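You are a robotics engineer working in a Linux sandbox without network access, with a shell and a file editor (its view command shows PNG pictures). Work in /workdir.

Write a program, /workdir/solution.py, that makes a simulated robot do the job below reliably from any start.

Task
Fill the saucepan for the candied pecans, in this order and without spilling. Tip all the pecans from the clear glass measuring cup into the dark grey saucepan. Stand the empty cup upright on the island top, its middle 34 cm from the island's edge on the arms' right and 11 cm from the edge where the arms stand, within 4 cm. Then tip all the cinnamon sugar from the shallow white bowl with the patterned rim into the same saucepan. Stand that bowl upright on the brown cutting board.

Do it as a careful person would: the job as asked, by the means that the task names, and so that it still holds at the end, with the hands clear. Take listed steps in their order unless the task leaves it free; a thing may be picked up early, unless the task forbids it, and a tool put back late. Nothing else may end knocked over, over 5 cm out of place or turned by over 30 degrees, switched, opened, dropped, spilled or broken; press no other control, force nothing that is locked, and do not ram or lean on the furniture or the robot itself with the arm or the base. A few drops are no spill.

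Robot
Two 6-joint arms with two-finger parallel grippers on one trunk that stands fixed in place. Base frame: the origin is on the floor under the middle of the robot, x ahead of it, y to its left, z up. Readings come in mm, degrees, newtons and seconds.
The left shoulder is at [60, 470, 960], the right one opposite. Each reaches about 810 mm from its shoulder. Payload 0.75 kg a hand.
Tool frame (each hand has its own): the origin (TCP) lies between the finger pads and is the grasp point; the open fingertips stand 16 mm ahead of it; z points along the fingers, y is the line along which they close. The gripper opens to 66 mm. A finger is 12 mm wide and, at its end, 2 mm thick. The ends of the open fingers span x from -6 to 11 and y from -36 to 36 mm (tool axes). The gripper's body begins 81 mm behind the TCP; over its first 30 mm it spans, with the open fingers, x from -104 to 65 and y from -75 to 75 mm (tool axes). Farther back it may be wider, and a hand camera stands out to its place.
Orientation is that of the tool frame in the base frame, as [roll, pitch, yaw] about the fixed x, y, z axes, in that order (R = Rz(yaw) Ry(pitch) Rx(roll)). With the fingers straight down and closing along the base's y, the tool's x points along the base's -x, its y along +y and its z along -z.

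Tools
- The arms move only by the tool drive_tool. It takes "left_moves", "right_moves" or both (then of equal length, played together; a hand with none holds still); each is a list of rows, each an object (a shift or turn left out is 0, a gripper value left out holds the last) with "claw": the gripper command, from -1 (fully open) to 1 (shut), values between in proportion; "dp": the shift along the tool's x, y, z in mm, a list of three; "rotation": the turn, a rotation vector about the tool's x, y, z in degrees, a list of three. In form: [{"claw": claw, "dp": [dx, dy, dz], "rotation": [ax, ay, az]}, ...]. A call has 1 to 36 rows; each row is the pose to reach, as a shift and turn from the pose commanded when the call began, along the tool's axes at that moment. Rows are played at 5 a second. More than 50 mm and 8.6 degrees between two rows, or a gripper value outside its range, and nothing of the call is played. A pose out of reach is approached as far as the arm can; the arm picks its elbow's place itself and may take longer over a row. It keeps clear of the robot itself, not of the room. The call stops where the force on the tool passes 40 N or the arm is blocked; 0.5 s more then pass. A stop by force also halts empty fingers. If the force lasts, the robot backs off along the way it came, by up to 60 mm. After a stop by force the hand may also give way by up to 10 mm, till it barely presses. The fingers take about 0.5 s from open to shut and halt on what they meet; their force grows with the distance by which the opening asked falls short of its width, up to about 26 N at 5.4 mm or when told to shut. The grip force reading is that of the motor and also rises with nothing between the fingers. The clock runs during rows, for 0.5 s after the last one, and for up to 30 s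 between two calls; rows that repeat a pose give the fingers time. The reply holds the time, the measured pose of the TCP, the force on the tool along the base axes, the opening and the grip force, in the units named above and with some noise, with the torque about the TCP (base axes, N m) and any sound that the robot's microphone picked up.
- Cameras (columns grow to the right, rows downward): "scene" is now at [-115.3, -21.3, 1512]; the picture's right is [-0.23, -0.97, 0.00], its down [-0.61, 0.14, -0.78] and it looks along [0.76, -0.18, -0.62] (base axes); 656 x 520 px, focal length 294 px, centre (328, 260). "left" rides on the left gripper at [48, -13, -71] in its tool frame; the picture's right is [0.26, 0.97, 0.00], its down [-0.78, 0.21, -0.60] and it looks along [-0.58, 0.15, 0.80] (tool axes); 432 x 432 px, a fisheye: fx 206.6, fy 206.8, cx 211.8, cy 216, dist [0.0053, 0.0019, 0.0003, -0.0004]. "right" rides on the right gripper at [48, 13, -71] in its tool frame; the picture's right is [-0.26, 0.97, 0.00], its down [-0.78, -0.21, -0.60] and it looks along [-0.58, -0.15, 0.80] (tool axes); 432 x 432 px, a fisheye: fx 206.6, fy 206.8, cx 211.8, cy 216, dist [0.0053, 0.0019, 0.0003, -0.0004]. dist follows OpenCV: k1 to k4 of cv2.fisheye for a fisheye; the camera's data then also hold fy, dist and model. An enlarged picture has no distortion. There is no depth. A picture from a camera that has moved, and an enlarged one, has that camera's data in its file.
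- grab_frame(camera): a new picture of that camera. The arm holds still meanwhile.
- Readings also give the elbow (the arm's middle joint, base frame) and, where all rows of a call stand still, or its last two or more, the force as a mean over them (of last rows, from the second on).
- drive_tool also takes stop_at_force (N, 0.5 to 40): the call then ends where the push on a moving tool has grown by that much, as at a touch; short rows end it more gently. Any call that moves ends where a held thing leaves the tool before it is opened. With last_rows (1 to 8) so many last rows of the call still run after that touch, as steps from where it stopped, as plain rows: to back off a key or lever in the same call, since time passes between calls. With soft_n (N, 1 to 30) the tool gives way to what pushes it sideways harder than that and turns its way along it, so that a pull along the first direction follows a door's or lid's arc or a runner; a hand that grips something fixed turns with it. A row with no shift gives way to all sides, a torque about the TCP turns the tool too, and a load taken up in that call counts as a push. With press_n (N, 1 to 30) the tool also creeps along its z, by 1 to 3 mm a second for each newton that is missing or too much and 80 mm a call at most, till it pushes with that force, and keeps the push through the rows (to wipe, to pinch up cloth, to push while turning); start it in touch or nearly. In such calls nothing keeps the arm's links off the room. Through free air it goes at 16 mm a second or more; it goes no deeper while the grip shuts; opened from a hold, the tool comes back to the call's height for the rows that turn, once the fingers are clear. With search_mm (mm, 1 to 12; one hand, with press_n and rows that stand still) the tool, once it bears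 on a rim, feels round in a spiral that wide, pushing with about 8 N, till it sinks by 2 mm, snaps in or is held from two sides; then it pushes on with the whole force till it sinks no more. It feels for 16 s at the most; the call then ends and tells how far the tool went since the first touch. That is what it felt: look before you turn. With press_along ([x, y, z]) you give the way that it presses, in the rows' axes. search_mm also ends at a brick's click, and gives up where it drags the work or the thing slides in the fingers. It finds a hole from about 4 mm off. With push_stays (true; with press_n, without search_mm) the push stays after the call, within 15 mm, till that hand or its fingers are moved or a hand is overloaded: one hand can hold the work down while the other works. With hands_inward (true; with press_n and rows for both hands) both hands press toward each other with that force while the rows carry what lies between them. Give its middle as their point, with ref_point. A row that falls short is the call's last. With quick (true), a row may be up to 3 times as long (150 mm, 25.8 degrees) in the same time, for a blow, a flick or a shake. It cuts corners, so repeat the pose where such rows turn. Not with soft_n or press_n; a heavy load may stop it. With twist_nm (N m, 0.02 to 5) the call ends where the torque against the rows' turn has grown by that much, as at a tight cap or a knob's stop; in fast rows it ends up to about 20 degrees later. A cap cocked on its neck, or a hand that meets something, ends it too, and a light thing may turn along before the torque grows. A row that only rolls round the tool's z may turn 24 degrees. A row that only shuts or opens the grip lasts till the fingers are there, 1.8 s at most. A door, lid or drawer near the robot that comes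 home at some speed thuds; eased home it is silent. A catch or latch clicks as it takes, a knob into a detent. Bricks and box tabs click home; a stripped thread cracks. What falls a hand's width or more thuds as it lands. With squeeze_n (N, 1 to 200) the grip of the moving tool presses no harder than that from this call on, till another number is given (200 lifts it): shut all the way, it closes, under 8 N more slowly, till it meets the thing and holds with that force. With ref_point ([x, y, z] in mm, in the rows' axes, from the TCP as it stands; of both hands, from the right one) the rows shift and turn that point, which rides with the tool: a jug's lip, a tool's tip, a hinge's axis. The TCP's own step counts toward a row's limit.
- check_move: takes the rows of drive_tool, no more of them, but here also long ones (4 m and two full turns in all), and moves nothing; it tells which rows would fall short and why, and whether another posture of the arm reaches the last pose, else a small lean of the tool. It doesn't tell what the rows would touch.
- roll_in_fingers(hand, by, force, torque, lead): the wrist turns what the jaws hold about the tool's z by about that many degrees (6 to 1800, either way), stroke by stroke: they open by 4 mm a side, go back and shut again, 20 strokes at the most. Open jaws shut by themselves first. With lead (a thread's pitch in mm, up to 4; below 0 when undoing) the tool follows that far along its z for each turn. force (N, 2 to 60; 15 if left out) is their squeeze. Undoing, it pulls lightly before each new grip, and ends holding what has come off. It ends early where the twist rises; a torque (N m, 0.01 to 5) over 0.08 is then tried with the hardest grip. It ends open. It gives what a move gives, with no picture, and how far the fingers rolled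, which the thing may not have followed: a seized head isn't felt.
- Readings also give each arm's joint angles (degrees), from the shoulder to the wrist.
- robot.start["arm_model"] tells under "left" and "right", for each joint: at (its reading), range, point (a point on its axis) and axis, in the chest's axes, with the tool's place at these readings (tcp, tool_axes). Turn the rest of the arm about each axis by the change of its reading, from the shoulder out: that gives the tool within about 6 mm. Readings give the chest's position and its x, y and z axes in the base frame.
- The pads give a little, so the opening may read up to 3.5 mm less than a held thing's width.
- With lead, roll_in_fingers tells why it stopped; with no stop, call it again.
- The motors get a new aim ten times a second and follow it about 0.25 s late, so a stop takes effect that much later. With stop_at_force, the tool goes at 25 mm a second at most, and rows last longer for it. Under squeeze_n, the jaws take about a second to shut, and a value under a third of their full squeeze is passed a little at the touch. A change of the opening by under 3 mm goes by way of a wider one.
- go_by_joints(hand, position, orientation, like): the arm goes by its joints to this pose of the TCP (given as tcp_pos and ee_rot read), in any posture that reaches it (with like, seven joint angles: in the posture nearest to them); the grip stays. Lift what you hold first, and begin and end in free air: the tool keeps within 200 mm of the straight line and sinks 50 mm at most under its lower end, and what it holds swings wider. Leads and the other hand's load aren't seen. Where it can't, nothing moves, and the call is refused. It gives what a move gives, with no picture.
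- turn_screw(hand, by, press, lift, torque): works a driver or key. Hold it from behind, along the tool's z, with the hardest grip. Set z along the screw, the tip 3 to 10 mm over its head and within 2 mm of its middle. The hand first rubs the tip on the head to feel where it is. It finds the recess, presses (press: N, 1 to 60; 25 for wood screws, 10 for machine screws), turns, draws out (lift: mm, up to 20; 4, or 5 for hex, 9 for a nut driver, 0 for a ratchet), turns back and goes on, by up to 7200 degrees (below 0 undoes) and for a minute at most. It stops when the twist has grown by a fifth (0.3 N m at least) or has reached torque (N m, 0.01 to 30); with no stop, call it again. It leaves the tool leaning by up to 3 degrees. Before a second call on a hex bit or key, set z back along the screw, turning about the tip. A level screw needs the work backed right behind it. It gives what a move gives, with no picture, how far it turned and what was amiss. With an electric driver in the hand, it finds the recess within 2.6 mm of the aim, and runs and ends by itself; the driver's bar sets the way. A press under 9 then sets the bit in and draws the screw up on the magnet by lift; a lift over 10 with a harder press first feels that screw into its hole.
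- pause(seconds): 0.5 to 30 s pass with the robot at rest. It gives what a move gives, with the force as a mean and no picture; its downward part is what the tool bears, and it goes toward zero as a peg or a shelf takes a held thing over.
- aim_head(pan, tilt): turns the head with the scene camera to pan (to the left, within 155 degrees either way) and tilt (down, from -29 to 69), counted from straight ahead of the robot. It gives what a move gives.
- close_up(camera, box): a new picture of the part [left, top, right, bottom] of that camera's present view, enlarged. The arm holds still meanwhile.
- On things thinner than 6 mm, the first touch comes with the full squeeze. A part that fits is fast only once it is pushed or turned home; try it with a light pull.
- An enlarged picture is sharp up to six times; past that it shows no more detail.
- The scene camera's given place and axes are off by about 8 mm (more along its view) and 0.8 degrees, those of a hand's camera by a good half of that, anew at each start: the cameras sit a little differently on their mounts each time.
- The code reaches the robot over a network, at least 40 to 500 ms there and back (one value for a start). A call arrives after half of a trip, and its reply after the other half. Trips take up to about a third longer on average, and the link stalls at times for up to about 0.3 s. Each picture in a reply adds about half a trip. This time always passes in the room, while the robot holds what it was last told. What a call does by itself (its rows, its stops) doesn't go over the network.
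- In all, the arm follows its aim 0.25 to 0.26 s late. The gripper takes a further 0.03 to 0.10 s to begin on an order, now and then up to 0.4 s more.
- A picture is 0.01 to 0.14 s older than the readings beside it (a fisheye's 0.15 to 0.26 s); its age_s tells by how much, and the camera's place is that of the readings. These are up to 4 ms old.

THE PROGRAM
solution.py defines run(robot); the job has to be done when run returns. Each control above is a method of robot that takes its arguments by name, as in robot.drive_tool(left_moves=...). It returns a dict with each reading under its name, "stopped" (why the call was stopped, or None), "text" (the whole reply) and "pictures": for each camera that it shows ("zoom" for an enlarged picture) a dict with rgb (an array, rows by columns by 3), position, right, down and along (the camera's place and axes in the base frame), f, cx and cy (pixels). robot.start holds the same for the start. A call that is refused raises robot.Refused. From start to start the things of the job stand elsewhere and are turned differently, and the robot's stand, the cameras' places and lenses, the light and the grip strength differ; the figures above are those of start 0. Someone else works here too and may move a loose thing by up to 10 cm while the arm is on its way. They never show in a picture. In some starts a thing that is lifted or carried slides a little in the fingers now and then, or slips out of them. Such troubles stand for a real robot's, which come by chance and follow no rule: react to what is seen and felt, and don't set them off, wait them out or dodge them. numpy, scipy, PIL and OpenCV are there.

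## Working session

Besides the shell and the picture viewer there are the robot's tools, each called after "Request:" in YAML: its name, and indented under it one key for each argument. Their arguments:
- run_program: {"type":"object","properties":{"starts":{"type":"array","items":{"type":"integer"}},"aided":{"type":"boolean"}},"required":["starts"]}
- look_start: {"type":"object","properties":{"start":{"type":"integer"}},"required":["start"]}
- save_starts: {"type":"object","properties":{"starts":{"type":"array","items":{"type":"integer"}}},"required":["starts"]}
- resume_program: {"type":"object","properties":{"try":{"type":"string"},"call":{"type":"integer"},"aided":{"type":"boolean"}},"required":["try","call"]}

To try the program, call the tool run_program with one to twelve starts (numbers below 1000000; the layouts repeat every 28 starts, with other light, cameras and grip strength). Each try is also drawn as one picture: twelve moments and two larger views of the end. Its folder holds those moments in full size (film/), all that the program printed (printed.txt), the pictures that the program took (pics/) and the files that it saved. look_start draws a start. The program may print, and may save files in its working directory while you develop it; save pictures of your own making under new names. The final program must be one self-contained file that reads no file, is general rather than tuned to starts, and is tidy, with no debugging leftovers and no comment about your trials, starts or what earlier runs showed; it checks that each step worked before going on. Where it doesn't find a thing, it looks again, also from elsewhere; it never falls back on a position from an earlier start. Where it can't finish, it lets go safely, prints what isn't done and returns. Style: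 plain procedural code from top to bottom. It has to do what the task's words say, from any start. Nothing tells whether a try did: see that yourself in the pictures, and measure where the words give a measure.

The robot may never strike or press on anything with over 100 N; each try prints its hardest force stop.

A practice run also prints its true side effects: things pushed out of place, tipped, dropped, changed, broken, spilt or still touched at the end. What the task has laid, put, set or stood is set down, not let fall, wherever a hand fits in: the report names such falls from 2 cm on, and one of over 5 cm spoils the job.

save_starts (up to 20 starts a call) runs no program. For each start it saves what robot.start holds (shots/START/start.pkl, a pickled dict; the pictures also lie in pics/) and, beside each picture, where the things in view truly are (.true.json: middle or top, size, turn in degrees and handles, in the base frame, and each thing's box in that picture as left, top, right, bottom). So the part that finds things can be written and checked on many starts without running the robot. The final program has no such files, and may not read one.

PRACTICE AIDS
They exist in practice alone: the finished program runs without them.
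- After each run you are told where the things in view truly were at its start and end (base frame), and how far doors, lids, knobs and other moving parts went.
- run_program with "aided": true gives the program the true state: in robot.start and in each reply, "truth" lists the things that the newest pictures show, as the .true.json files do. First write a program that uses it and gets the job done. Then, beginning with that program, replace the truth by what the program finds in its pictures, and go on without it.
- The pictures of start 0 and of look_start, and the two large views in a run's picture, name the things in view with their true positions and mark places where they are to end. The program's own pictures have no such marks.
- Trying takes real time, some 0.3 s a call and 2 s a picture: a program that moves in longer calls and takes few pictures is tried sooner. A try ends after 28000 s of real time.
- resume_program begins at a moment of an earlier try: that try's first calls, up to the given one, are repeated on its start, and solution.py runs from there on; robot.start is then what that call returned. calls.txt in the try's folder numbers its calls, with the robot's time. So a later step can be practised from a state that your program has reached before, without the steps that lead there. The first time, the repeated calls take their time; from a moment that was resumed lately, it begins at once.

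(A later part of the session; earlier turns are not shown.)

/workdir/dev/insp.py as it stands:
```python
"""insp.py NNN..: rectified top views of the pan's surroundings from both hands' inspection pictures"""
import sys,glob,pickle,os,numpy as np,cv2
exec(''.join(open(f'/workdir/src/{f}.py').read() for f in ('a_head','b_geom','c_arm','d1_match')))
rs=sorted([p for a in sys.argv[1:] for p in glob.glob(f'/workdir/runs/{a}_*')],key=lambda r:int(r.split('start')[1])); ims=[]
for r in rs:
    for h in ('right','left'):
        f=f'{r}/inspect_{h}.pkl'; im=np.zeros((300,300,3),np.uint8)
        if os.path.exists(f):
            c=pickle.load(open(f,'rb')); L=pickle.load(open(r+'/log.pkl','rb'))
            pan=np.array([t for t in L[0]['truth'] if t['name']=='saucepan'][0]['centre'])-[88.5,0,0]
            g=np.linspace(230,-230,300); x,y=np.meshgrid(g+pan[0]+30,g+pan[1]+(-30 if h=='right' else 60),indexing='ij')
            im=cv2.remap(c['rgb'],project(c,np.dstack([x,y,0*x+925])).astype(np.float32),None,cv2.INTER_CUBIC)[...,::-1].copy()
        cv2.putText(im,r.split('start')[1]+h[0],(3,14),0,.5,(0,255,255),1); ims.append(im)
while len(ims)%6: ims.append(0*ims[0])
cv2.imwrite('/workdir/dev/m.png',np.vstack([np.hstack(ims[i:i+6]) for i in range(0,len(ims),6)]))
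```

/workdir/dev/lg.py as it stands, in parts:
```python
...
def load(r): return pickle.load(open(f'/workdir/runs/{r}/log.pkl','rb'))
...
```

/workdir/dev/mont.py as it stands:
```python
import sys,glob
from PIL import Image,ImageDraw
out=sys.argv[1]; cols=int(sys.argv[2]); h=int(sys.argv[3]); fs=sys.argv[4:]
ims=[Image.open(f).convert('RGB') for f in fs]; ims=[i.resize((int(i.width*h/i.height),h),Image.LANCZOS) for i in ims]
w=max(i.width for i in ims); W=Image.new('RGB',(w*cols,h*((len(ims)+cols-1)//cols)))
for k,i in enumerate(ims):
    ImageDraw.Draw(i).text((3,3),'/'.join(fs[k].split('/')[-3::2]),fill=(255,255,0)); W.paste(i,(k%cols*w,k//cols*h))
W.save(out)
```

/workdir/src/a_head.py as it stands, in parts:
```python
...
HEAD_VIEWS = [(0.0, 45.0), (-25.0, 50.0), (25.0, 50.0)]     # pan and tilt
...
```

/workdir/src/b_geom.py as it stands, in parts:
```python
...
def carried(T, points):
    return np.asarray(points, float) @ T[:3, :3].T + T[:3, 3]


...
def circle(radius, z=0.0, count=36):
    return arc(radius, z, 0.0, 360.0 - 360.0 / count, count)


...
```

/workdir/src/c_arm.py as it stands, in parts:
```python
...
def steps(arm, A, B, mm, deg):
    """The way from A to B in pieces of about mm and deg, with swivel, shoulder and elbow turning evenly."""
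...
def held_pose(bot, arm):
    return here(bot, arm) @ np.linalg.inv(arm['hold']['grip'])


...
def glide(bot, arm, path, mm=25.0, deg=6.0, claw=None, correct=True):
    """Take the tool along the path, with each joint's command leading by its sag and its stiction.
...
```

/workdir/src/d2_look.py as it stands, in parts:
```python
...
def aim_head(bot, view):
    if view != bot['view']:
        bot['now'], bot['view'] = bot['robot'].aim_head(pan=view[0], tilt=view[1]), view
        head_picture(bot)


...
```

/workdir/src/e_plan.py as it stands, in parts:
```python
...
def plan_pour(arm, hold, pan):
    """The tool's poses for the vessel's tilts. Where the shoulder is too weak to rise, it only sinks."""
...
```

Request:
run_program:
  starts: [66,73,76,60,63,64,67,68,69,70,71,74]
  aided: true

```text
start 66: the program ran to its end; ended at 175 s after 114 calls; force stops 0; side effects: none; picture: runs/030_start66/film.png
truly, at the start (base frame, mm): glass measuring cup middle [534.0, -129.0, 961.0], turned -75.0 degrees; saucepan middle [598.0, 97.0, 988.0], turned 0.0 degrees; island top middle [990.0, 477.0, 898.0], turned 90.0 degrees; patterned bowl middle [542.0, 282.0, 946.0], turned -179.0 degrees
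truly, at the end (base frame, mm): glass measuring cup middle [448.0, -119.0, 961.0], turned -86.0 degrees; saucepan middle [598.0, 97.0, 988.0], turned 0.0 degrees; island top middle [990.0, 477.0, 898.0], turned 90.0 degrees; patterned bowl middle [551.0, 305.0, 946.0], turned -177.0 degrees; cutting board top [622.0, 156.0, 921.0], turned 90.0 degrees; cutting board middle [622.0, 156.0, 918.0], turned 89.0 degrees; small green bowl middle [706.0, -213.0, 949.0], turned 90.0 degrees; sugar spoon middle [706.0, -185.0, 962.0], turned -88.0 degrees
truly, parts that move: island top drawer slides from 0 (shut) to 390 (open) mm: 0 at the start, 0 to 0 on the way, 0 at the end
Done.

start 73: the program ran to its end; ended at 205 s after 116 calls; force stops 0; side effects: none; picture: runs/030_start73/film.png
truly, at the start (base frame, mm): glass measuring cup middle [484.0, -129.0, 961.0], turned -75.0 degrees; saucepan middle [548.0, 97.0, 988.0], turned 0.0 degrees; island top middle [940.0, 477.0, 898.0], turned 90.0 degrees; patterned bowl middle [536.0, 299.0, 946.0], turned -169.0 degrees
truly, at the end (base frame, mm): glass measuring cup middle [402.0, -132.0, 961.0], turned -87.0 degrees; saucepan middle [548.0, 97.0, 988.0], turned 0.0 degrees; island top middle [940.0, 477.0, 898.0], turned 90.0 degrees; patterned bowl middle [533.0, 277.0, 946.0], turned -175.0 degrees; cutting board top [572.0, 156.0, 921.0], turned 90.0 degrees; cutting board middle [572.0, 156.0, 918.0], turned 89.0 degrees; small green bowl middle [656.0, -213.0, 949.0], turned 90.0 degrees; sugar spoon middle [656.0, -185.0, 962.0], turned -88.0 degrees
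truly, parts that move: island top drawer slides from 0 (shut) to 390 (open) mm: 0 at the start, 0 to 0 on the way, 0 at the end
Done.

start 76: the program ran to its end; ended at 172 s after 115 calls; force stops 0; side effects: none; picture: runs/030_start76/film.png
truly, at the start (base frame, mm): glass measuring cup middle [534.0, -229.0, 961.0], turned -75.0 degrees; saucepan middle [598.0, -3.0, 988.0], turned 0.0 degrees; island top middle [990.0, 377.0, 898.0], turned 90.0 degrees; patterned bowl middle [546.0, 199.0, 946.0], turned -170.0 degrees
truly, at the end (base frame, mm): glass measuring cup middle [460.0, -240.0, 961.0], turned -88.0 degrees; saucepan middle [598.0, -3.0, 988.0], turned 0.0 degrees; island top middle [990.0, 377.0, 898.0], turned 90.0 degrees; patterned bowl middle [550.0, 199.0, 946.0], turned -165.0 degrees; cutting board top [622.0, 56.0, 921.0], turned 90.0 degrees; cutting board middle [622.0, 56.0, 918.0], turned 89.0 degrees; sugar spoon middle [706.0, -285.0, 962.0], turned -88.0 degrees; small green bowl middle [706.0, -313.0, 949.0], turned 90.0 degrees
truly, parts that move: island top drawer slides from 0 (shut) to 390 (open) mm: 0 at the start, 0 to 0 on the way, 0 at the end
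Done.

start 60: the program ran to its end; ended at 192 s after 116 calls; force stops 0; side effects: none; picture: runs/030_start60/film.png
truly, at the start (base frame, mm): glass measuring cup middle [484.0, -279.0, 961.0], turned -75.0 degrees; saucepan middle [548.0, -53.0, 988.0], turned 0.0 degrees; island top middle [940.0, 327.0, 898.0], turned 90.0 degrees; patterned bowl middle [593.0, 147.0, 946.0], turned -76.0 degrees; small green bowl middle [656.0, -363.0, 949.0], turned 90.0 degrees; sugar spoon middle [656.0, -335.0, 962.0], turned -88.0 degrees
truly, at the end (base frame, mm): glass measuring cup middle [404.0, -273.0, 961.0], turned -78.0 degrees; saucepan middle [548.0, -53.0, 988.0], turned 0.0 degrees; island top middle [940.0, 327.0, 898.0], turned 90.0 degrees; patterned bowl middle [599.0, 150.0, 946.0], turned -72.0 degrees; cutting board middle [572.0, 6.0, 918.0], turned 89.0 degrees; sugar spoon middle [656.0, -335.0, 962.0], turned -88.0 degrees; small green bowl middle [656.0, -363.0, 949.0], turned 90.0 degrees
truly, parts that move: island top drawer slides from 0 (shut) to 390 (open) mm: 0 at the start, 0 to 0 on the way, 0 at the end
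Done.

start 63: the program ran to its end; ended at 190 s after 117 calls; force stops 0; side effects: none; picture: runs/030_start63/film.png
truly, at the start (base frame, mm): glass measuring cup middle [484.0, -179.0, 961.0], turned -75.0 degrees; saucepan middle [548.0, 47.0, 988.0], turned 0.0 degrees; island top middle [940.0, 427.0, 898.0], turned 90.0 degrees; patterned bowl middle [607.0, 241.0, 946.0], turned -92.0 degrees
truly, at the end (base frame, mm): glass measuring cup middle [406.0, -181.0, 961.0], turned -70.0 degrees; saucepan middle [548.0, 48.0, 988.0], turned 0.0 degrees; island top middle [940.0, 427.0, 898.0], turned 90.0 degrees; patterned bowl middle [610.0, 240.0, 946.0], turned -90.0 degrees; cutting board top [572.0, 106.0, 921.0], turned 90.0 degrees; cutting board middle [572.0, 106.0, 918.0], turned 89.0 degrees; sugar spoon middle [656.0, -235.0, 962.0], turned -88.0 degrees; small green bowl middle [656.0, -263.0, 949.0], turned 90.0 degrees; tasting spoon middle [807.0, 259.0, 971.0], turned 101.0 degrees; bottle cap middle [767.0, -262.0, 1044.0], turned 98.0 degrees
truly, parts that move: island top drawer slides from 0 (shut) to 390 (open) mm: 0 at the start, 0 to 0 on the way, 0 at the end
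Done.

start 64: the program ran to its end; ended at 178 s after 114 calls; force stops 0; side effects: none; picture: runs/030_start64/film.png
truly, at the start (base frame, mm): glass measuring cup middle [484.0, -179.0, 961.0], turned -75.0 degrees; saucepan middle [548.0, 47.0, 988.0], turned 0.0 degrees; island top middle [940.0, 427.0, 898.0], turned 90.0 degrees; patterned bowl middle [556.0, 253.0, 946.0], turned 11.0 degrees
truly, at the end (base frame, mm): glass measuring cup middle [417.0, -178.0, 961.0], turned -80.0 degrees; saucepan middle [548.0, 47.0, 988.0], turned 0.0 degrees; island top middle [940.0, 427.0, 898.0], turned 90.0 degrees; patterned bowl middle [560.0, 246.0, 946.0], turned 7.0 degrees; cutting board top [572.0, 106.0, 921.0], turned 90.0 degrees; cutting board middle [572.0, 106.0, 918.0], turned 89.0 degrees; sugar spoon middle [656.0, -235.0, 962.0], turned -88.0 degrees; small green bowl middle [656.0, -263.0, 949.0], turned 90.0 degrees; tasting spoon middle [807.0, 259.0, 971.0], turned 101.0 degrees
truly, parts that move: island top drawer slides from 0 (shut) to 390 (open) mm: 0 at the start, 0 to 0 on the way, 0 at the end
Done.

start 67: the program ran to its end; ended at 177 s after 114 calls; force stops 0; side effects: none; picture: runs/030_start67/film.png
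truly, at the start (base frame, mm): glass measuring cup middle [484.0, -179.0, 961.0], turned -75.0 degrees; saucepan middle [548.0, 47.0, 988.0], turned 0.0 degrees; island top middle [940.0, 427.0, 898.0], turned 90.0 degrees; patterned bowl middle [529.0, 254.0, 946.0], turned -93.0 degrees
truly, at the end (base frame, mm): glass measuring cup middle [413.0, -187.0, 961.0], turned -85.0 degrees; saucepan middle [548.0, 47.0, 988.0], turned 0.0 degrees; island top middle [940.0, 427.0, 898.0], turned 90.0 degrees; patterned bowl middle [535.0, 254.0, 946.0], turned -93.0 degrees; cutting board top [572.0, 106.0, 921.0], turned 90.0 degrees; cutting board middle [572.0, 106.0, 918.0], turned 89.0 degrees; sugar spoon middle [656.0, -235.0, 962.0], turned -88.0 degrees; small green bowl middle [656.0, -263.0, 949.0], turned 90.0 degrees; tasting spoon middle [807.0, 259.0, 971.0], turned 101.0 degrees
truly, parts that move: island top drawer slides from 0 (shut) to 390 (open) mm: 0 at the start, 0 to 0 on the way, 0 at the end
Done.

start 68: the program ran to its end; ended at 191 s after 136 calls; force stops 0; side effects: none; picture: runs/030_start68/film.png
truly, at the start (base frame, mm): glass measuring cup middle [484.0, -179.0, 961.0], turned -75.0 degrees; saucepan middle [548.0, 47.0, 988.0], turned 0.0 degrees; island top middle [940.0, 427.0, 898.0], turned 90.0 degrees; patterned bowl middle [502.0, 251.0, 946.0], turned -87.0 degrees
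truly, at the end (base frame, mm): glass measuring cup middle [400.0, -174.0, 961.0], turned -53.0 degrees; saucepan middle [548.0, 47.0, 988.0], turned 0.0 degrees; island top middle [940.0, 427.0, 898.0], turned 90.0 degrees; patterned bowl middle [505.0, 256.0, 946.0], turned -86.0 degrees; cutting board middle [572.0, 106.0, 918.0], turned 89.0 degrees; sugar spoon middle [656.0, -235.0, 962.0], turned -88.0 degrees; small green bowl middle [656.0, -263.0, 949.0], turned 90.0 degrees
truly, parts that move: island top drawer slides from 0 (shut) to 390 (open) mm: 0 at the start, 0 to 0 on the way, 0 at the end
Setback: the measuring cup has left the fingers.
Done.

start 69: the program ran to its end; ended at 214 s after 130 calls; force stops 0; side effects: none; picture: runs/030_start69/film.png
truly, at the start (base frame, mm): glass measuring cup middle [484.0, -179.0, 961.0], turned -75.0 degrees; saucepan middle [548.0, 47.0, 988.0], turned 0.0 degrees; island top middle [940.0, 427.0, 898.0], turned 90.0 degrees; patterned bowl middle [618.0, 243.0, 946.0], turned -94.0 degrees
truly, at the end (base frame, mm): glass measuring cup middle [412.0, -181.0, 961.0], turned -80.0 degrees; saucepan middle [548.0, 47.0, 988.0], turned 0.0 degrees; island top middle [940.0, 427.0, 898.0], turned 90.0 degrees; patterned bowl middle [622.0, 234.0, 946.0], turned -96.0 degrees; cutting board top [572.0, 106.0, 921.0], turned 90.0 degrees; cutting board middle [572.0, 106.0, 918.0], turned 89.0 degrees; sugar spoon middle [656.0, -235.0, 962.0], turned -88.0 degrees; small green bowl middle [656.0, -263.0, 949.0], turned 90.0 degrees; tasting spoon middle [807.0, 259.0, 971.0], turned 101.0 degrees; tasting spoon middle [814.0, 248.0, 972.0], turned -112.0 degrees
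truly, parts that move: island top drawer slides from 0 (shut) to 390 (open) mm: 0 at the start, 0 to 0 on the way, 0 at the end
Setback: the hand can't be lined up with the bowl.
Done.

start 70: the program ran to its end; ended at 173 s after 116 calls; force stops 0; side effects: something was spilt; picture: runs/030_start70/film.png
truly, at the start (base frame, mm): glass measuring cup middle [484.0, -179.0, 961.0], turned -75.0 degrees; saucepan middle [548.0, 47.0, 988.0], turned 0.0 degrees; island top middle [940.0, 427.0, 898.0], turned 90.0 degrees; patterned bowl middle [531.0, 266.0, 946.0], turned 6.0 degrees
truly, at the end (base frame, mm): glass measuring cup middle [402.0, -181.0, 961.0], turned -80.0 degrees; saucepan middle [548.0, 47.0, 988.0], turned 0.0 degrees; island top middle [940.0, 427.0, 898.0], turned 90.0 degrees; patterned bowl middle [534.0, 249.0, 946.0], turned 2.0 degrees; cutting board top [572.0, 106.0, 921.0], turned 90.0 degrees; cutting board middle [572.0, 106.0, 918.0], turned 89.0 degrees; sugar spoon middle [656.0, -235.0, 962.0], turned -88.0 degrees; small green bowl middle [656.0, -263.0, 949.0], turned 90.0 degrees; tasting spoon middle [807.0, 259.0, 971.0], turned 101.0 degrees
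truly, parts that move: island top drawer slides from 0 (shut) to 390 (open) mm: 0 at the start, 0 to 0 on the way, 0 at the end
Done.

start 71: the program ran to its end; ended at 177 s after 115 calls; force stops 0; side effects: none; picture: runs/030_start71/film.png
truly, at the start (base frame, mm): glass measuring cup middle [484.0, -179.0, 961.0], turned -75.0 degrees; saucepan middle [548.0, 47.0, 988.0], turned 0.0 degrees; island top middle [940.0, 427.0, 898.0], turned 90.0 degrees; patterned bowl middle [507.0, 256.0, 946.0], turned 94.0 degrees
truly, at the end (base frame, mm): glass measuring cup middle [408.0, -188.0, 961.0], turned -89.0 degrees; saucepan middle [548.0, 47.0, 988.0], turned 0.0 degrees; island top middle [940.0, 427.0, 898.0], turned 90.0 degrees; patterned bowl middle [514.0, 262.0, 946.0], turned 100.0 degrees; cutting board top [572.0, 106.0, 921.0], turned 90.0 degrees; cutting board middle [572.0, 106.0, 918.0], turned 89.0 degrees; sugar spoon middle [656.0, -235.0, 962.0], turned -88.0 degrees; small green bowl middle [656.0, -263.0, 949.0], turned 90.0 degrees; tasting spoon middle [807.0, 259.0, 971.0], turned 101.0 degrees
truly, parts that move: island top drawer slides from 0 (shut) to 390 (open) mm: 0 at the start, 0 to 0 on the way, 0 at the end
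Done.

start 74: the program ran to its end; ended at 178 s after 115 calls; force stops 0; side effects: none; picture: runs/030_start74/film.png
truly, at the start (base frame, mm): glass measuring cup middle [484.0, -179.0, 961.0], turned -75.0 degrees; saucepan middle [548.0, 47.0, 988.0], turned 0.0 degrees; island top middle [940.0, 427.0, 898.0], turned 90.0 degrees; patterned bowl middle [607.0, 234.0, 946.0], turned -177.0 degrees
truly, at the end (base frame, mm): glass measuring cup middle [406.0, -175.0, 961.0], turned -66.0 degrees; saucepan middle [548.0, 47.0, 988.0], turned 0.0 degrees; island top middle [940.0, 427.0, 898.0], turned 90.0 degrees; patterned bowl middle [612.0, 232.0, 946.0], turned -176.0 degrees; cutting board middle [572.0, 106.0, 918.0], turned 89.0 degrees; sugar spoon middle [656.0, -235.0, 962.0], turned -88.0 degrees; small green bowl middle [656.0, -263.0, 949.0], turned 90.0 degrees
truly, parts that move: island top drawer slides from 0 (shut) to 390 (open) mm: 0 at the start, 0 to 0 on the way, 0 at the end
Done.
```

```bash
cd /workdir; python3 dev/insp.py 030; python3 dev/goal.py 030 | tail -13 | cut -c1-200
```

```text
030_start60 {'lm': [[-5, 10], [1, 2]], 'hand': [3, -4], 'pan': [[0, 4], [0, 4]], 'rel': [-8, 6], 'head': [1, -6], 'end': [-6, 7], 'yaw': -78.0}
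030_start63 {'lm': [[-5, -3], [-2, 2]], 'hand': [3, 0], 'pan': [[-3, 7], [-3, 6]], 'rel': [-6, 0], 'head': [1, -2], 'end': [-4, -1], 'yaw': -70.0}
030_start64 {'lm': [[0, 0], [8, 8]], 'hand': [4, 4], 'pan': [[3, 11], [3, 11]], 'rel': [4, 2], 'head': [9, 2], 'end': [7, 2], 'yaw': -80.0}
030_start66 {'lm': [[11, -9], [-2, 5]], 'hand': [3, -6], 'pan': [[-6, 9], [-7, 9]], 'rel': [-12, 11], 'head': [-1, 0], 'end': [-12, 11], 'yaw': -86.0}
030_start67 {'lm': [[-11, 4], [8, 2]], 'hand': [5, 0], 'pan': [[2, 5], [2, 5]], 'rel': [0, -6], 'head': [8, -7], 'end': [3, -7], 'yaw': -85.0}
030_start68 {'lm': [[-8, -8], [0, 4], [-2, 6]], 'hand': [4, -1], 'pan': [[-7, 14], [-7, 14]], 'rel': [-10, 9], 'head': [0, 6], 'end': [-10, 6], 'yaw': -53.0}
030_start69 {'lm': [[3, -13], [2, -2]], 'hand': [4, -3], 'pan': [[4, 2], [4, 2]], 'rel': [0, -1], 'head': [3, -7], 'end': [2, -1], 'yaw': -80.0}
030_start70 {'lm': [[-1, 1], [-3, 1]], 'hand': [0, 0], 'pan': [[-12, 9], [-11, 9]], 'rel': [-8, -1], 'head': [-2, -2], 'end': [-8, -1], 'yaw': -80.0}
030_start71 {'lm': [[-8, -17], [-4, -5]], 'hand': [2, -2], 'pan': [[-8, 5], [-7, 4]], 'rel': [-6, -7], 'head': [-4, -5], 'end': [-2, -8], 'yaw': -89.0}
030_start73 {'lm': [[-9, 1], [1, -3]], 'hand': [4, -3], 'pan': [[-5, 2], [-5, 2]], 'rel': [-11, 0], 'head': [1, -7], 'end': [-8, -2], 'yaw': -87.0}
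030_start74 {'lm': [[12, 3], [4, 3]], 'hand': [5, 0], 'pan': [[-1, 5], [-1, 5]], 'rel': [-4, 5], 'head': [4, -3], 'end': [-4, 5], 'yaw': -66.0}
030_start76 {'lm': [[5, -22], [0, -7]], 'hand': [1, -3], 'pan': [[-6, -3], [-6, -2]], 'rel': [-2, -10], 'head': [-1, -10], 'end': [0, -10], 'yaw': -88.0}
[-3.5  0.1] [5.5 6.2] 16.0
```

View /workdir/dev/m.png

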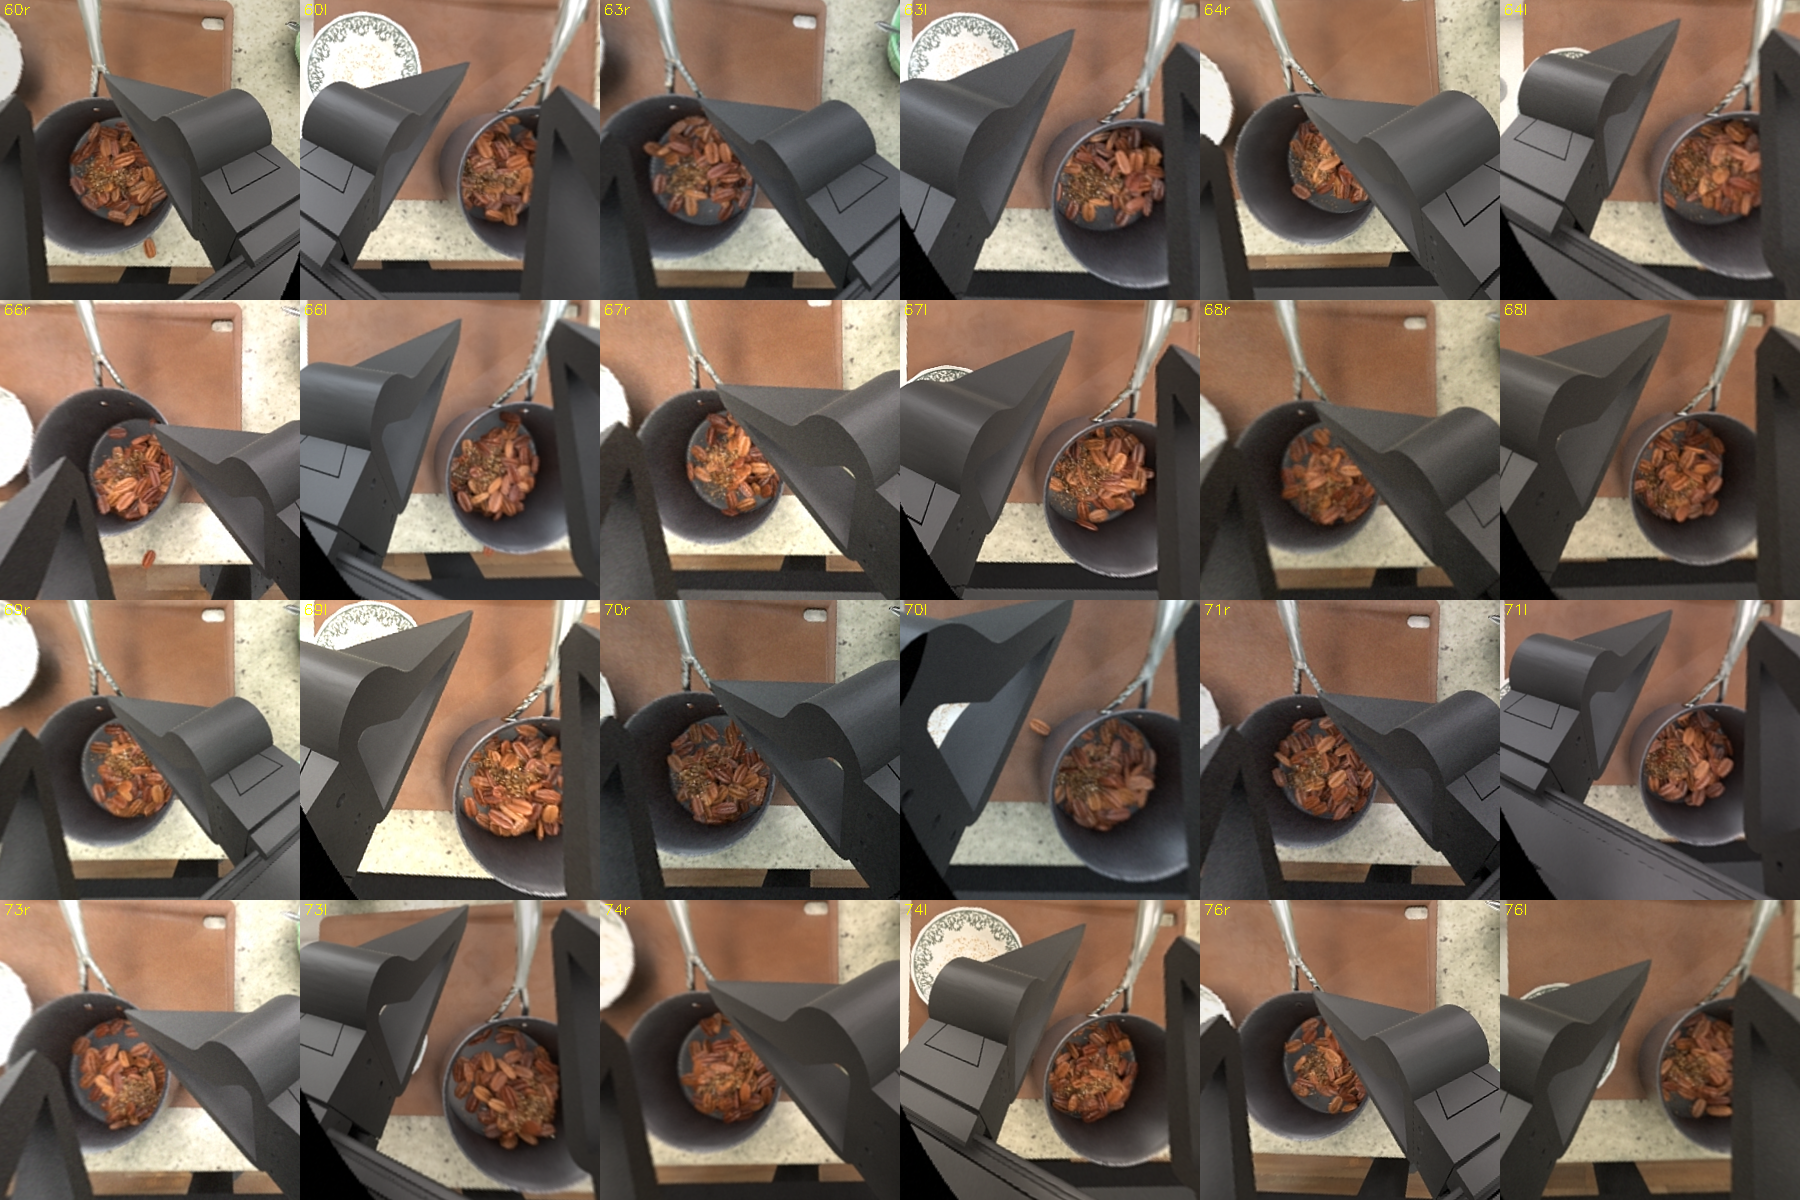

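```bash
cd /workdir; cat > dev/pz.py <<'E'
"""pz.py RUN..: zooms at 60 deg and after the cup's pour, plus the hand picture at 60"""
import sys,os
runs=sys.argv[1:]; sys.argv=['x']
exec(open('/workdir/dev/lg.py').read().split("if __name__")[0])
fs=[]
for r in runs:
    L=load(r); P=sorted(glob.glob(f'/workdir/runs/{r}/pics/*.png'))
    zs=[p for p in P if 'zoom' in p]; zd=[d for d in L if d['call']=='close_up']
    k=[i for i,d in enumerate(zd) if 'pan_has_moved' in d['stack']][0]
    fs+=[zs[k],zs[k+1],zs[k+2]]
os.system('python3 /workdir/dev/mont.py /workdir/dev/m.png 3 480 '+' '.join(fs))
E
python3 dev/pz.py 030_start60 030_start66 030_start70; for s in 60 66 70; do python3 dev/lg.py 030_start$s 19 36 | cut -c1-190 | grep -v "pic zoom"; echo; done
```

```text
19 t22 empty_into_pan>lift p[ 443 -281 1078] sag[-1.8  1.6 -0.8  1.8] F[  2   1 -16] w7.4 V[ 481 -282 1054] y-78 t1 z[1006 1102] PAN[548 -53 988] y0   
20    pic right empty_into_pan>lift>measure_grip  [0.94 [ 494 -303 1095] yaw104 tilt3] d19 y2 h3 t3 s-5
21 t24 empty_into_pan>lift p[ 440 -275 1109] sag[-0.1  1.4 -0.9  2.2] F[  1   0 -15] w7.4 V[ 478 -278 1086] y-79 t2 z[1037 1134]   
22    pic right empty_into_pan>lift>measure_grip  [0.96 [ 492 -298 1125] yaw103 tilt2] d18 y3 h3 t3 s-6
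24 t30 empty_into_pan>tip_out p[ 298  -79 1140] sag[-2.   1.5 -0.9  2.1] F[-17 -14 -15] w7.0 V[ 307  -43 1108] y-24 t32 z[1025 1192]   
25    pic right empty_into_pan>tip_out>measure_grip  [0.93 [ 349  -50 1133] yaw159 tilt34] d19 y3 h3 t3 s-6
26 t34 empty_into_pan>tip_out p[ 350  -29 1136] sag[-1.6  1.2 -0.7  3.6] F[1 0 1] w7.0 V[ 358    9 1106] y-50 t57 z[1009 1203]   
27    pic right empty_into_pan>tip_out>measure_grip  [0.87 [ 402  -11 1112] yaw138 tilt59] d18 y4 h3 t2 s-8
29 t39 empty_into_pan>tip_out p[ 381  -18 1140] sag[-0.4  1.2 -0.7  4.8] F[3 2 2] w7.0 V[ 383   17 1104] y-106 t76 z[1001 1208]   
30 t47 empty_into_pan>tip_out p[ 458  -35 1141] sag[-0.4  1.2 -0.7  4.8] F[3 3 2] w6.7 V[ 448    3 1110] y-160 t105 z[1010 1209]   
31 t48 empty_into_pan>tip_out p[ 465  -47 1138] sag[-0.4  1.2 -0.7  4.8] F[2 2 2] w6.7 V[ 454   -6 1111] y-165 t112 z[1010 1212]   
32 t51 empty_into_pan>tip_out p[ 466  -46 1136] sag[-0.4  1.2 -0.7  4.8] F[ 4  1 -6] w6.7 V[ 455   -6 1109] y-165 t112 z[1008 1210]   
33 t53 empty_into_pan>tip_out p[ 466  -46 1136] sag[-0.4  1.2 -0.7  4.8] F[ 5  2 -5] w6.7 V[ 455   -6 1109] y-165 t112 z[1008 1210]   
35 t54 empty_into_pan>tip_out p[ 465  -46 1136] sag[-0.4  1.2 -0.7  4.8] F[ 4  1 -6] w6.7 V[ 454   -5 1109] y-165 t112 z[1008 1211]   
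36 t56 empty_into_pan>tip_out p[ 456  -51 1170] sag[-0.4  1.2 -0.7  4.8] F[14  7 -9] w6.7 V[ 445  -10 1143] y-165 t112 z[1042 1244]   

19 t19 empty_into_pan>lift p[ 491 -136 1074] sag[-0.4  1.7 -0.7  1.4] F[  0  -1 -16] w7.0 V[ 529 -132 1054] y-80 t1 z[1006 1101] PAN[598  97 988] y0   
20    pic right empty_into_pan>lift>measure_grip  [0.92 [ 543 -152 1093] yaw107 tilt2] d21 y1 h3 t4 s-5
21 t21 empty_into_pan>lift p[ 489 -135 1109] sag[-0.1  1.7 -0.7  1.5] F[-22 -14 -19] w7.0 V[ 528 -131 1088] y-80 t2 z[1039 1137]   
22    pic right empty_into_pan>lift>measure_grip  [0.92 [ 544 -151 1125] yaw107 tilt3] d19 y3 h4 t3 s-6
24 t26 empty_into_pan>tip_out p[ 298   51 1130] sag[-0.5  1.5  0.2  1.4] F[10 11  3] w7.0 V[ 321   85 1104] y-51 t34 z[1021 1187]   
25    pic right empty_into_pan>tip_out>measure_grip  [0.83 [ 358   61 1128] yaw139 tilt34] d19 y4 h5 t2 s-6
26 t29 empty_into_pan>tip_out p[ 379  130 1123] sag[-0.4  1.4 -0.3  3.5] F[-18 -22  -9] w7.0 V[ 400  167 1099] y-64 t59 z[1008 1190]   
27    pic right empty_into_pan>tip_out>measure_grip  [0.90 [ 439  128 1111] yaw133 tilt58] d18 y5 h2 t3 s-8
29 t34 empty_into_pan>tip_out p[ 413  136 1134] sag[ 0.5  1.6 -0.6  3.2] F[-6 -7 -2] w6.4 V[ 429  175 1102] y-125 t77 z[1002 1203]   
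30 t42 empty_into_pan>tip_out p[ 484  102 1162] sag[ 0.5  1.6 -0.6  3.2] F[ 7  9 -2] w6.4 V[ 486  154 1135] y172 t116 z[1030 1239]   
31 t45 empty_into_pan>tip_out p[ 485  102 1163] sag[ 0.5  1.6 -0.6  3.2] F[ 4  4 -6] w6.4 V[ 486  154 1135] y172 t116 z[1031 1240]   
32 t46 empty_into_pan>tip_out p[ 485  102 1163] sag[ 0.5  1.6 -0.6  3.2] F[ 3  4 -5] w6.4 V[ 486  154 1136] y172 t116 z[1031 1240]   
34 t51 empty_into_pan>tip_out p[ 264   24 1165] sag[ 0.5  1.6 -0.6  3.2] F[-7 -7 -6] w6.4 V[ 214   56 1136] y-109 t117 z[1033 1240]   
35 t52 empty_into_pan>tip_out p[ 259   18 1200] sag[ 0.5  1.6 -0.6  3.2] F[11 12 -8] w6.4 V[ 209   50 1172] y-110 t118 z[1068 1275]   
36 t58 empty_into_pan>tip_out p[ 292   50 1193] sag[ 0.5  1.6 -0.6  3.2] F[14 15  2] w6.4 V[ 316   89 1168] y-52 t35 z[1083 1253]   

19 t19 empty_into_pan>lift p[ 438 -180 1077] sag[-0.6  1.5 -0.3  2.4] F[  2   2 -15] w7.2 V[ 480 -181 1052] y-79 t2 z[1004 1100] PAN[548  47 988] y0   
20    pic right empty_into_pan>lift>measure_grip  [0.86 [ 490 -195 1095] yaw105 tilt1] d19 y0 h4 t1 s-7
21 t20 empty_into_pan>lift p[ 438 -178 1110] sag[-0.2  1.5 -0.9  1.6] F[  3   1 -15] w7.2 V[ 480 -180 1087] y-80 t3 z[1037 1136]   
22    pic right empty_into_pan>lift>measure_grip  [0.83 [ 489 -194 1129] yaw105 tilt1] d18 y1 h4 t1 s-8
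24 t25 empty_into_pan>tip_out p[ 269   20 1136] sag[-1.8  1.6 -0.5  2.3] F[-15 -16 -13] w7.2 V[ 289   49 1107] y-47 t34 z[1018 1196]   
25    pic right empty_into_pan>tip_out>measure_grip  [0.79 [ 322   39 1129] yaw140 tilt35] d18 y1 h4 t1 s-9
26 t29 empty_into_pan>tip_out p[ 341   91 1152] sag[-1.9  1.6 -0.4  3.7] F[-17 -19 -11] w7.2 V[ 360  122 1124] y-76 t59 z[1022 1226]   
27    pic right empty_into_pan>tip_out>measure_grip  [0.75 [ 393   95 1128] yaw113 tilt58] d17 y2 h2 t1 s-8
29 t33 empty_into_pan>tip_out p[ 376   95 1133] sag[-0.2  1.7  0.5  4.8] F[14 14 -2] w7.2 V[ 389  125 1101] y-123 t78 z[ 998 1205]   
30 t41 empty_into_pan>tip_out p[ 443   50 1140] sag[-0.2  1.7  0.5  4.8] F[5 6 1] w7.0 V[ 447   90 1119] y-176 t116 z[1017 1221]   
31 t44 empty_into_pan>tip_out p[ 442   50 1141] sag[-0.2  1.7  0.5  4.8] F[-4 -4 -7] w7.0 V[ 448   89 1120] y-176 t114 z[1017 1222]   
32 t46 empty_into_pan>tip_out p[ 442   50 1142] sag[-0.2  1.7  0.5  4.8] F[-3 -3 -7] w7.0 V[ 448   89 1120] y-176 t114 z[1018 1223]   
34 t48 empty_into_pan>tip_out p[ 376   53 1144] sag[-0.2  1.7  0.5  4.8] F[ 4  4 -4] w7.0 V[ 369   90 1122] y-156 t114 z[1020 1225]   
35 t49 empty_into_pan>tip_out p[ 370   48 1173] sag[-0.2  1.7  0.5  4.8] F[  1   0 -13] w7.0 V[ 362   85 1151] y-156 t114 z[1049 1253]   
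36 t54 empty_into_pan>tip_out p[ 266   18 1137] sag[-0.2  1.7  0.5  4.8] F[  2   1 -13] w6.8 V[ 285   49 1110] y-43 t36 z[1022 1198]   
```

View /workdir/dev/m.png

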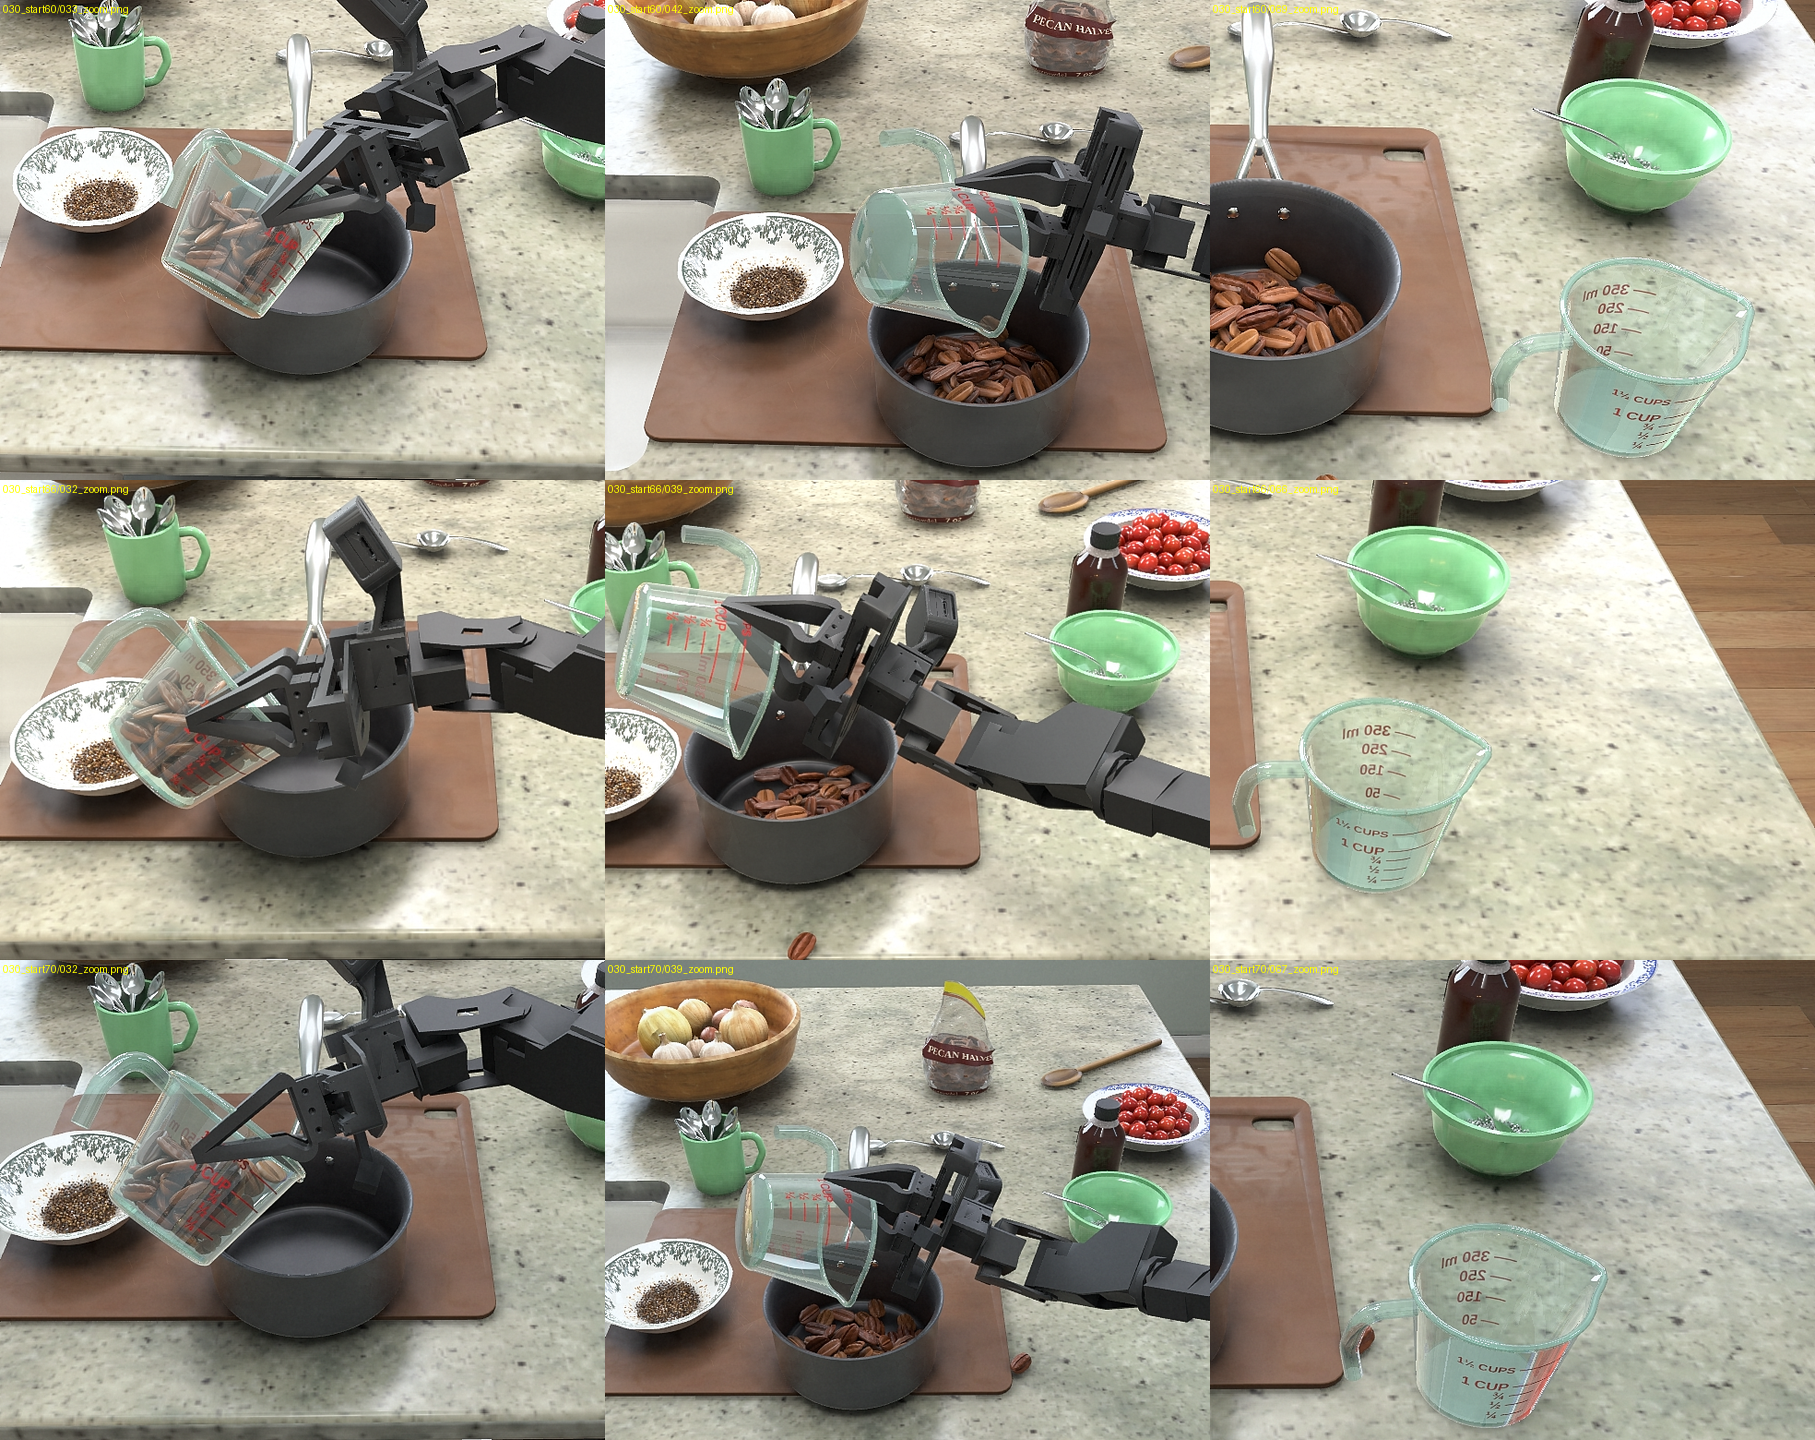

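```bash
cd /workdir; cat > dev/body.py <<'E'
aim_head(bot,HEAD_VIEWS[0])
plan=plan_pour(arm,hold,pan)
way=[T for A,B in zip(plan[1:],plan[2:]) for T in steps(arm,A,B,20,3.0)]
for T in way[2:]:
    glide(bot,arm,[T],mm=30,deg=3.2,correct=False)
    robot.close_up(camera='scene',box=[258,180,398,292])
    V=held_pose(bot,arm); rim=carried(V,circle(55.5,count=90)); t=[t for t in bot['now']['truth'] if 'cup' in t['name']]
    print((rim[rim[:,2].argmin()]-pan).round(),round(np.degrees(np.arccos(V[2,2]))),t and (t[0]['tilt'],t[0]['centre']))
E
python3 dev/res.py 030_start70 28 dev/body.py
```

```text
(no output)
```

Request:
resume_program:
  try: "030_start70"
  call: 28
  aided: true

```text
start 70: the program ran to its end; ended at 58 s after 56 calls; force stops 0; side effects: measuring cup tipped; measuring cup is still touched; picture: runs/031_start70/film.png
truly, at the start (base frame, mm): glass measuring cup middle [484.0, -179.0, 961.0], turned -75.0 degrees; saucepan middle [548.0, 47.0, 988.0], turned 0.0 degrees; island top middle [940.0, 427.0, 898.0], turned 90.0 degrees; patterned bowl middle [531.0, 266.0, 946.0], turned 6.0 degrees
truly, at the end (base frame, mm): glass measuring cup middle [447.0, 89.0, 1133.0], turned -178.0 degrees; saucepan middle [548.0, 47.0, 988.0], turned 0.0 degrees; island top middle [940.0, 427.0, 898.0], turned 90.0 degrees; patterned bowl middle [531.0, 266.0, 946.0], turned 6.0 degrees; cutting board middle [572.0, 106.0, 918.0], turned 89.0 degrees; sugar spoon middle [656.0, -235.0, 962.0], turned -88.0 degrees; small green bowl middle [656.0, -263.0, 949.0], turned 90.0 degrees; island top drawer middle [504.0, -120.0, 752.0], slid to 0.0 (shut 0.0, open 390.0); tasting spoon middle [814.0, 248.0, 972.0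], turned -112.0 degrees
truly, parts that move: island top drawer slides from 0 (shut) to 390 (open) mm: 0 at the start, 0 to 0 on the way, 0 at the end
[-34.  27.  58.] 67 (67, [368.0, 129.0, 1118.0])
[-32.  30.  50.] 69 (70, [371.0, 129.0, 1113.0])
[-33.  29.  47.] 71 (71, [374.0, 130.0, 1112.0])
[-30.  31.  43.] 73 (74, [377.0, 129.0, 1110.0])
[-30.  31.  41.] 75 (76, [381.0, 129.0, 1110.0])
[-31.  31.  37.] 78 (78, [384.0, 128.0, 1109.0])
[-28.  32.  31.] 80 (80, [389.0, 128.0, 1105.0])
[-29.  32.  30.] 82 (82, [391.0, 127.0, 1106.0])
[-29.  32.  29.] 84 (84, [394.0, 127.0, 1107.0])
[-25.  34.  30.] 86 (86, [398.0, 125.0, 1109.0])
[-26.  33.  25.] 88 (88, [401.0, 125.0, 1106.0])
[-23.  35.  25.] 90 (90, [405.0, 123.0, 1106.0])
[-23.  35.  25.] 92 (91, [408.0, 123.0, 1108.0])
[-23.  34.  25.] 94 (93, [412.0, 121.0, 1110.0])
[-20.  37.  26.] 96 (95, [415.0, 120.0, 1111.0])
[-20.  37.  26.] 98 (97, [418.0, 119.0, 1112.0])
[-21.  36.  23.] 100 (99, [421.0, 118.0, 1110.0])
[-19.  37.  22.] 102 (100, [424.0, 115.0, 1110.0])
[-19.  37.  24.] 104 (103, [427.0, 113.0, 1112.0])
[-20.  37.  23.] 106 (104, [429.0, 111.0, 1112.0])
[-17.  38.  23.] 108 (106, [432.0, 109.0, 1112.0])
[-19.  37.  18.] 109 (107, [435.0, 107.0, 1108.0])
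[-17.  38.  26.] 112 (109, [438.0, 104.0, 1115.0])
[-16.  37.  29.] 114 (110, [442.0, 100.0, 1119.0])
[-17.  38.  35.] 117 (113, [443.0, 98.0, 1125.0])
[-16.  38.  38.] 119 (115, [445.0, 94.0, 1128.0])
[-15.  36.  43.] 121 (117, [447.0, 89.0, 1133.0])
```

```bash
cd /workdir; python3 dev/mont.py dev/m.png 5 300 $(ls runs/031_start70/pics/*_zoom.png | sed -n '3,27p')
```

```text
(no output)
```

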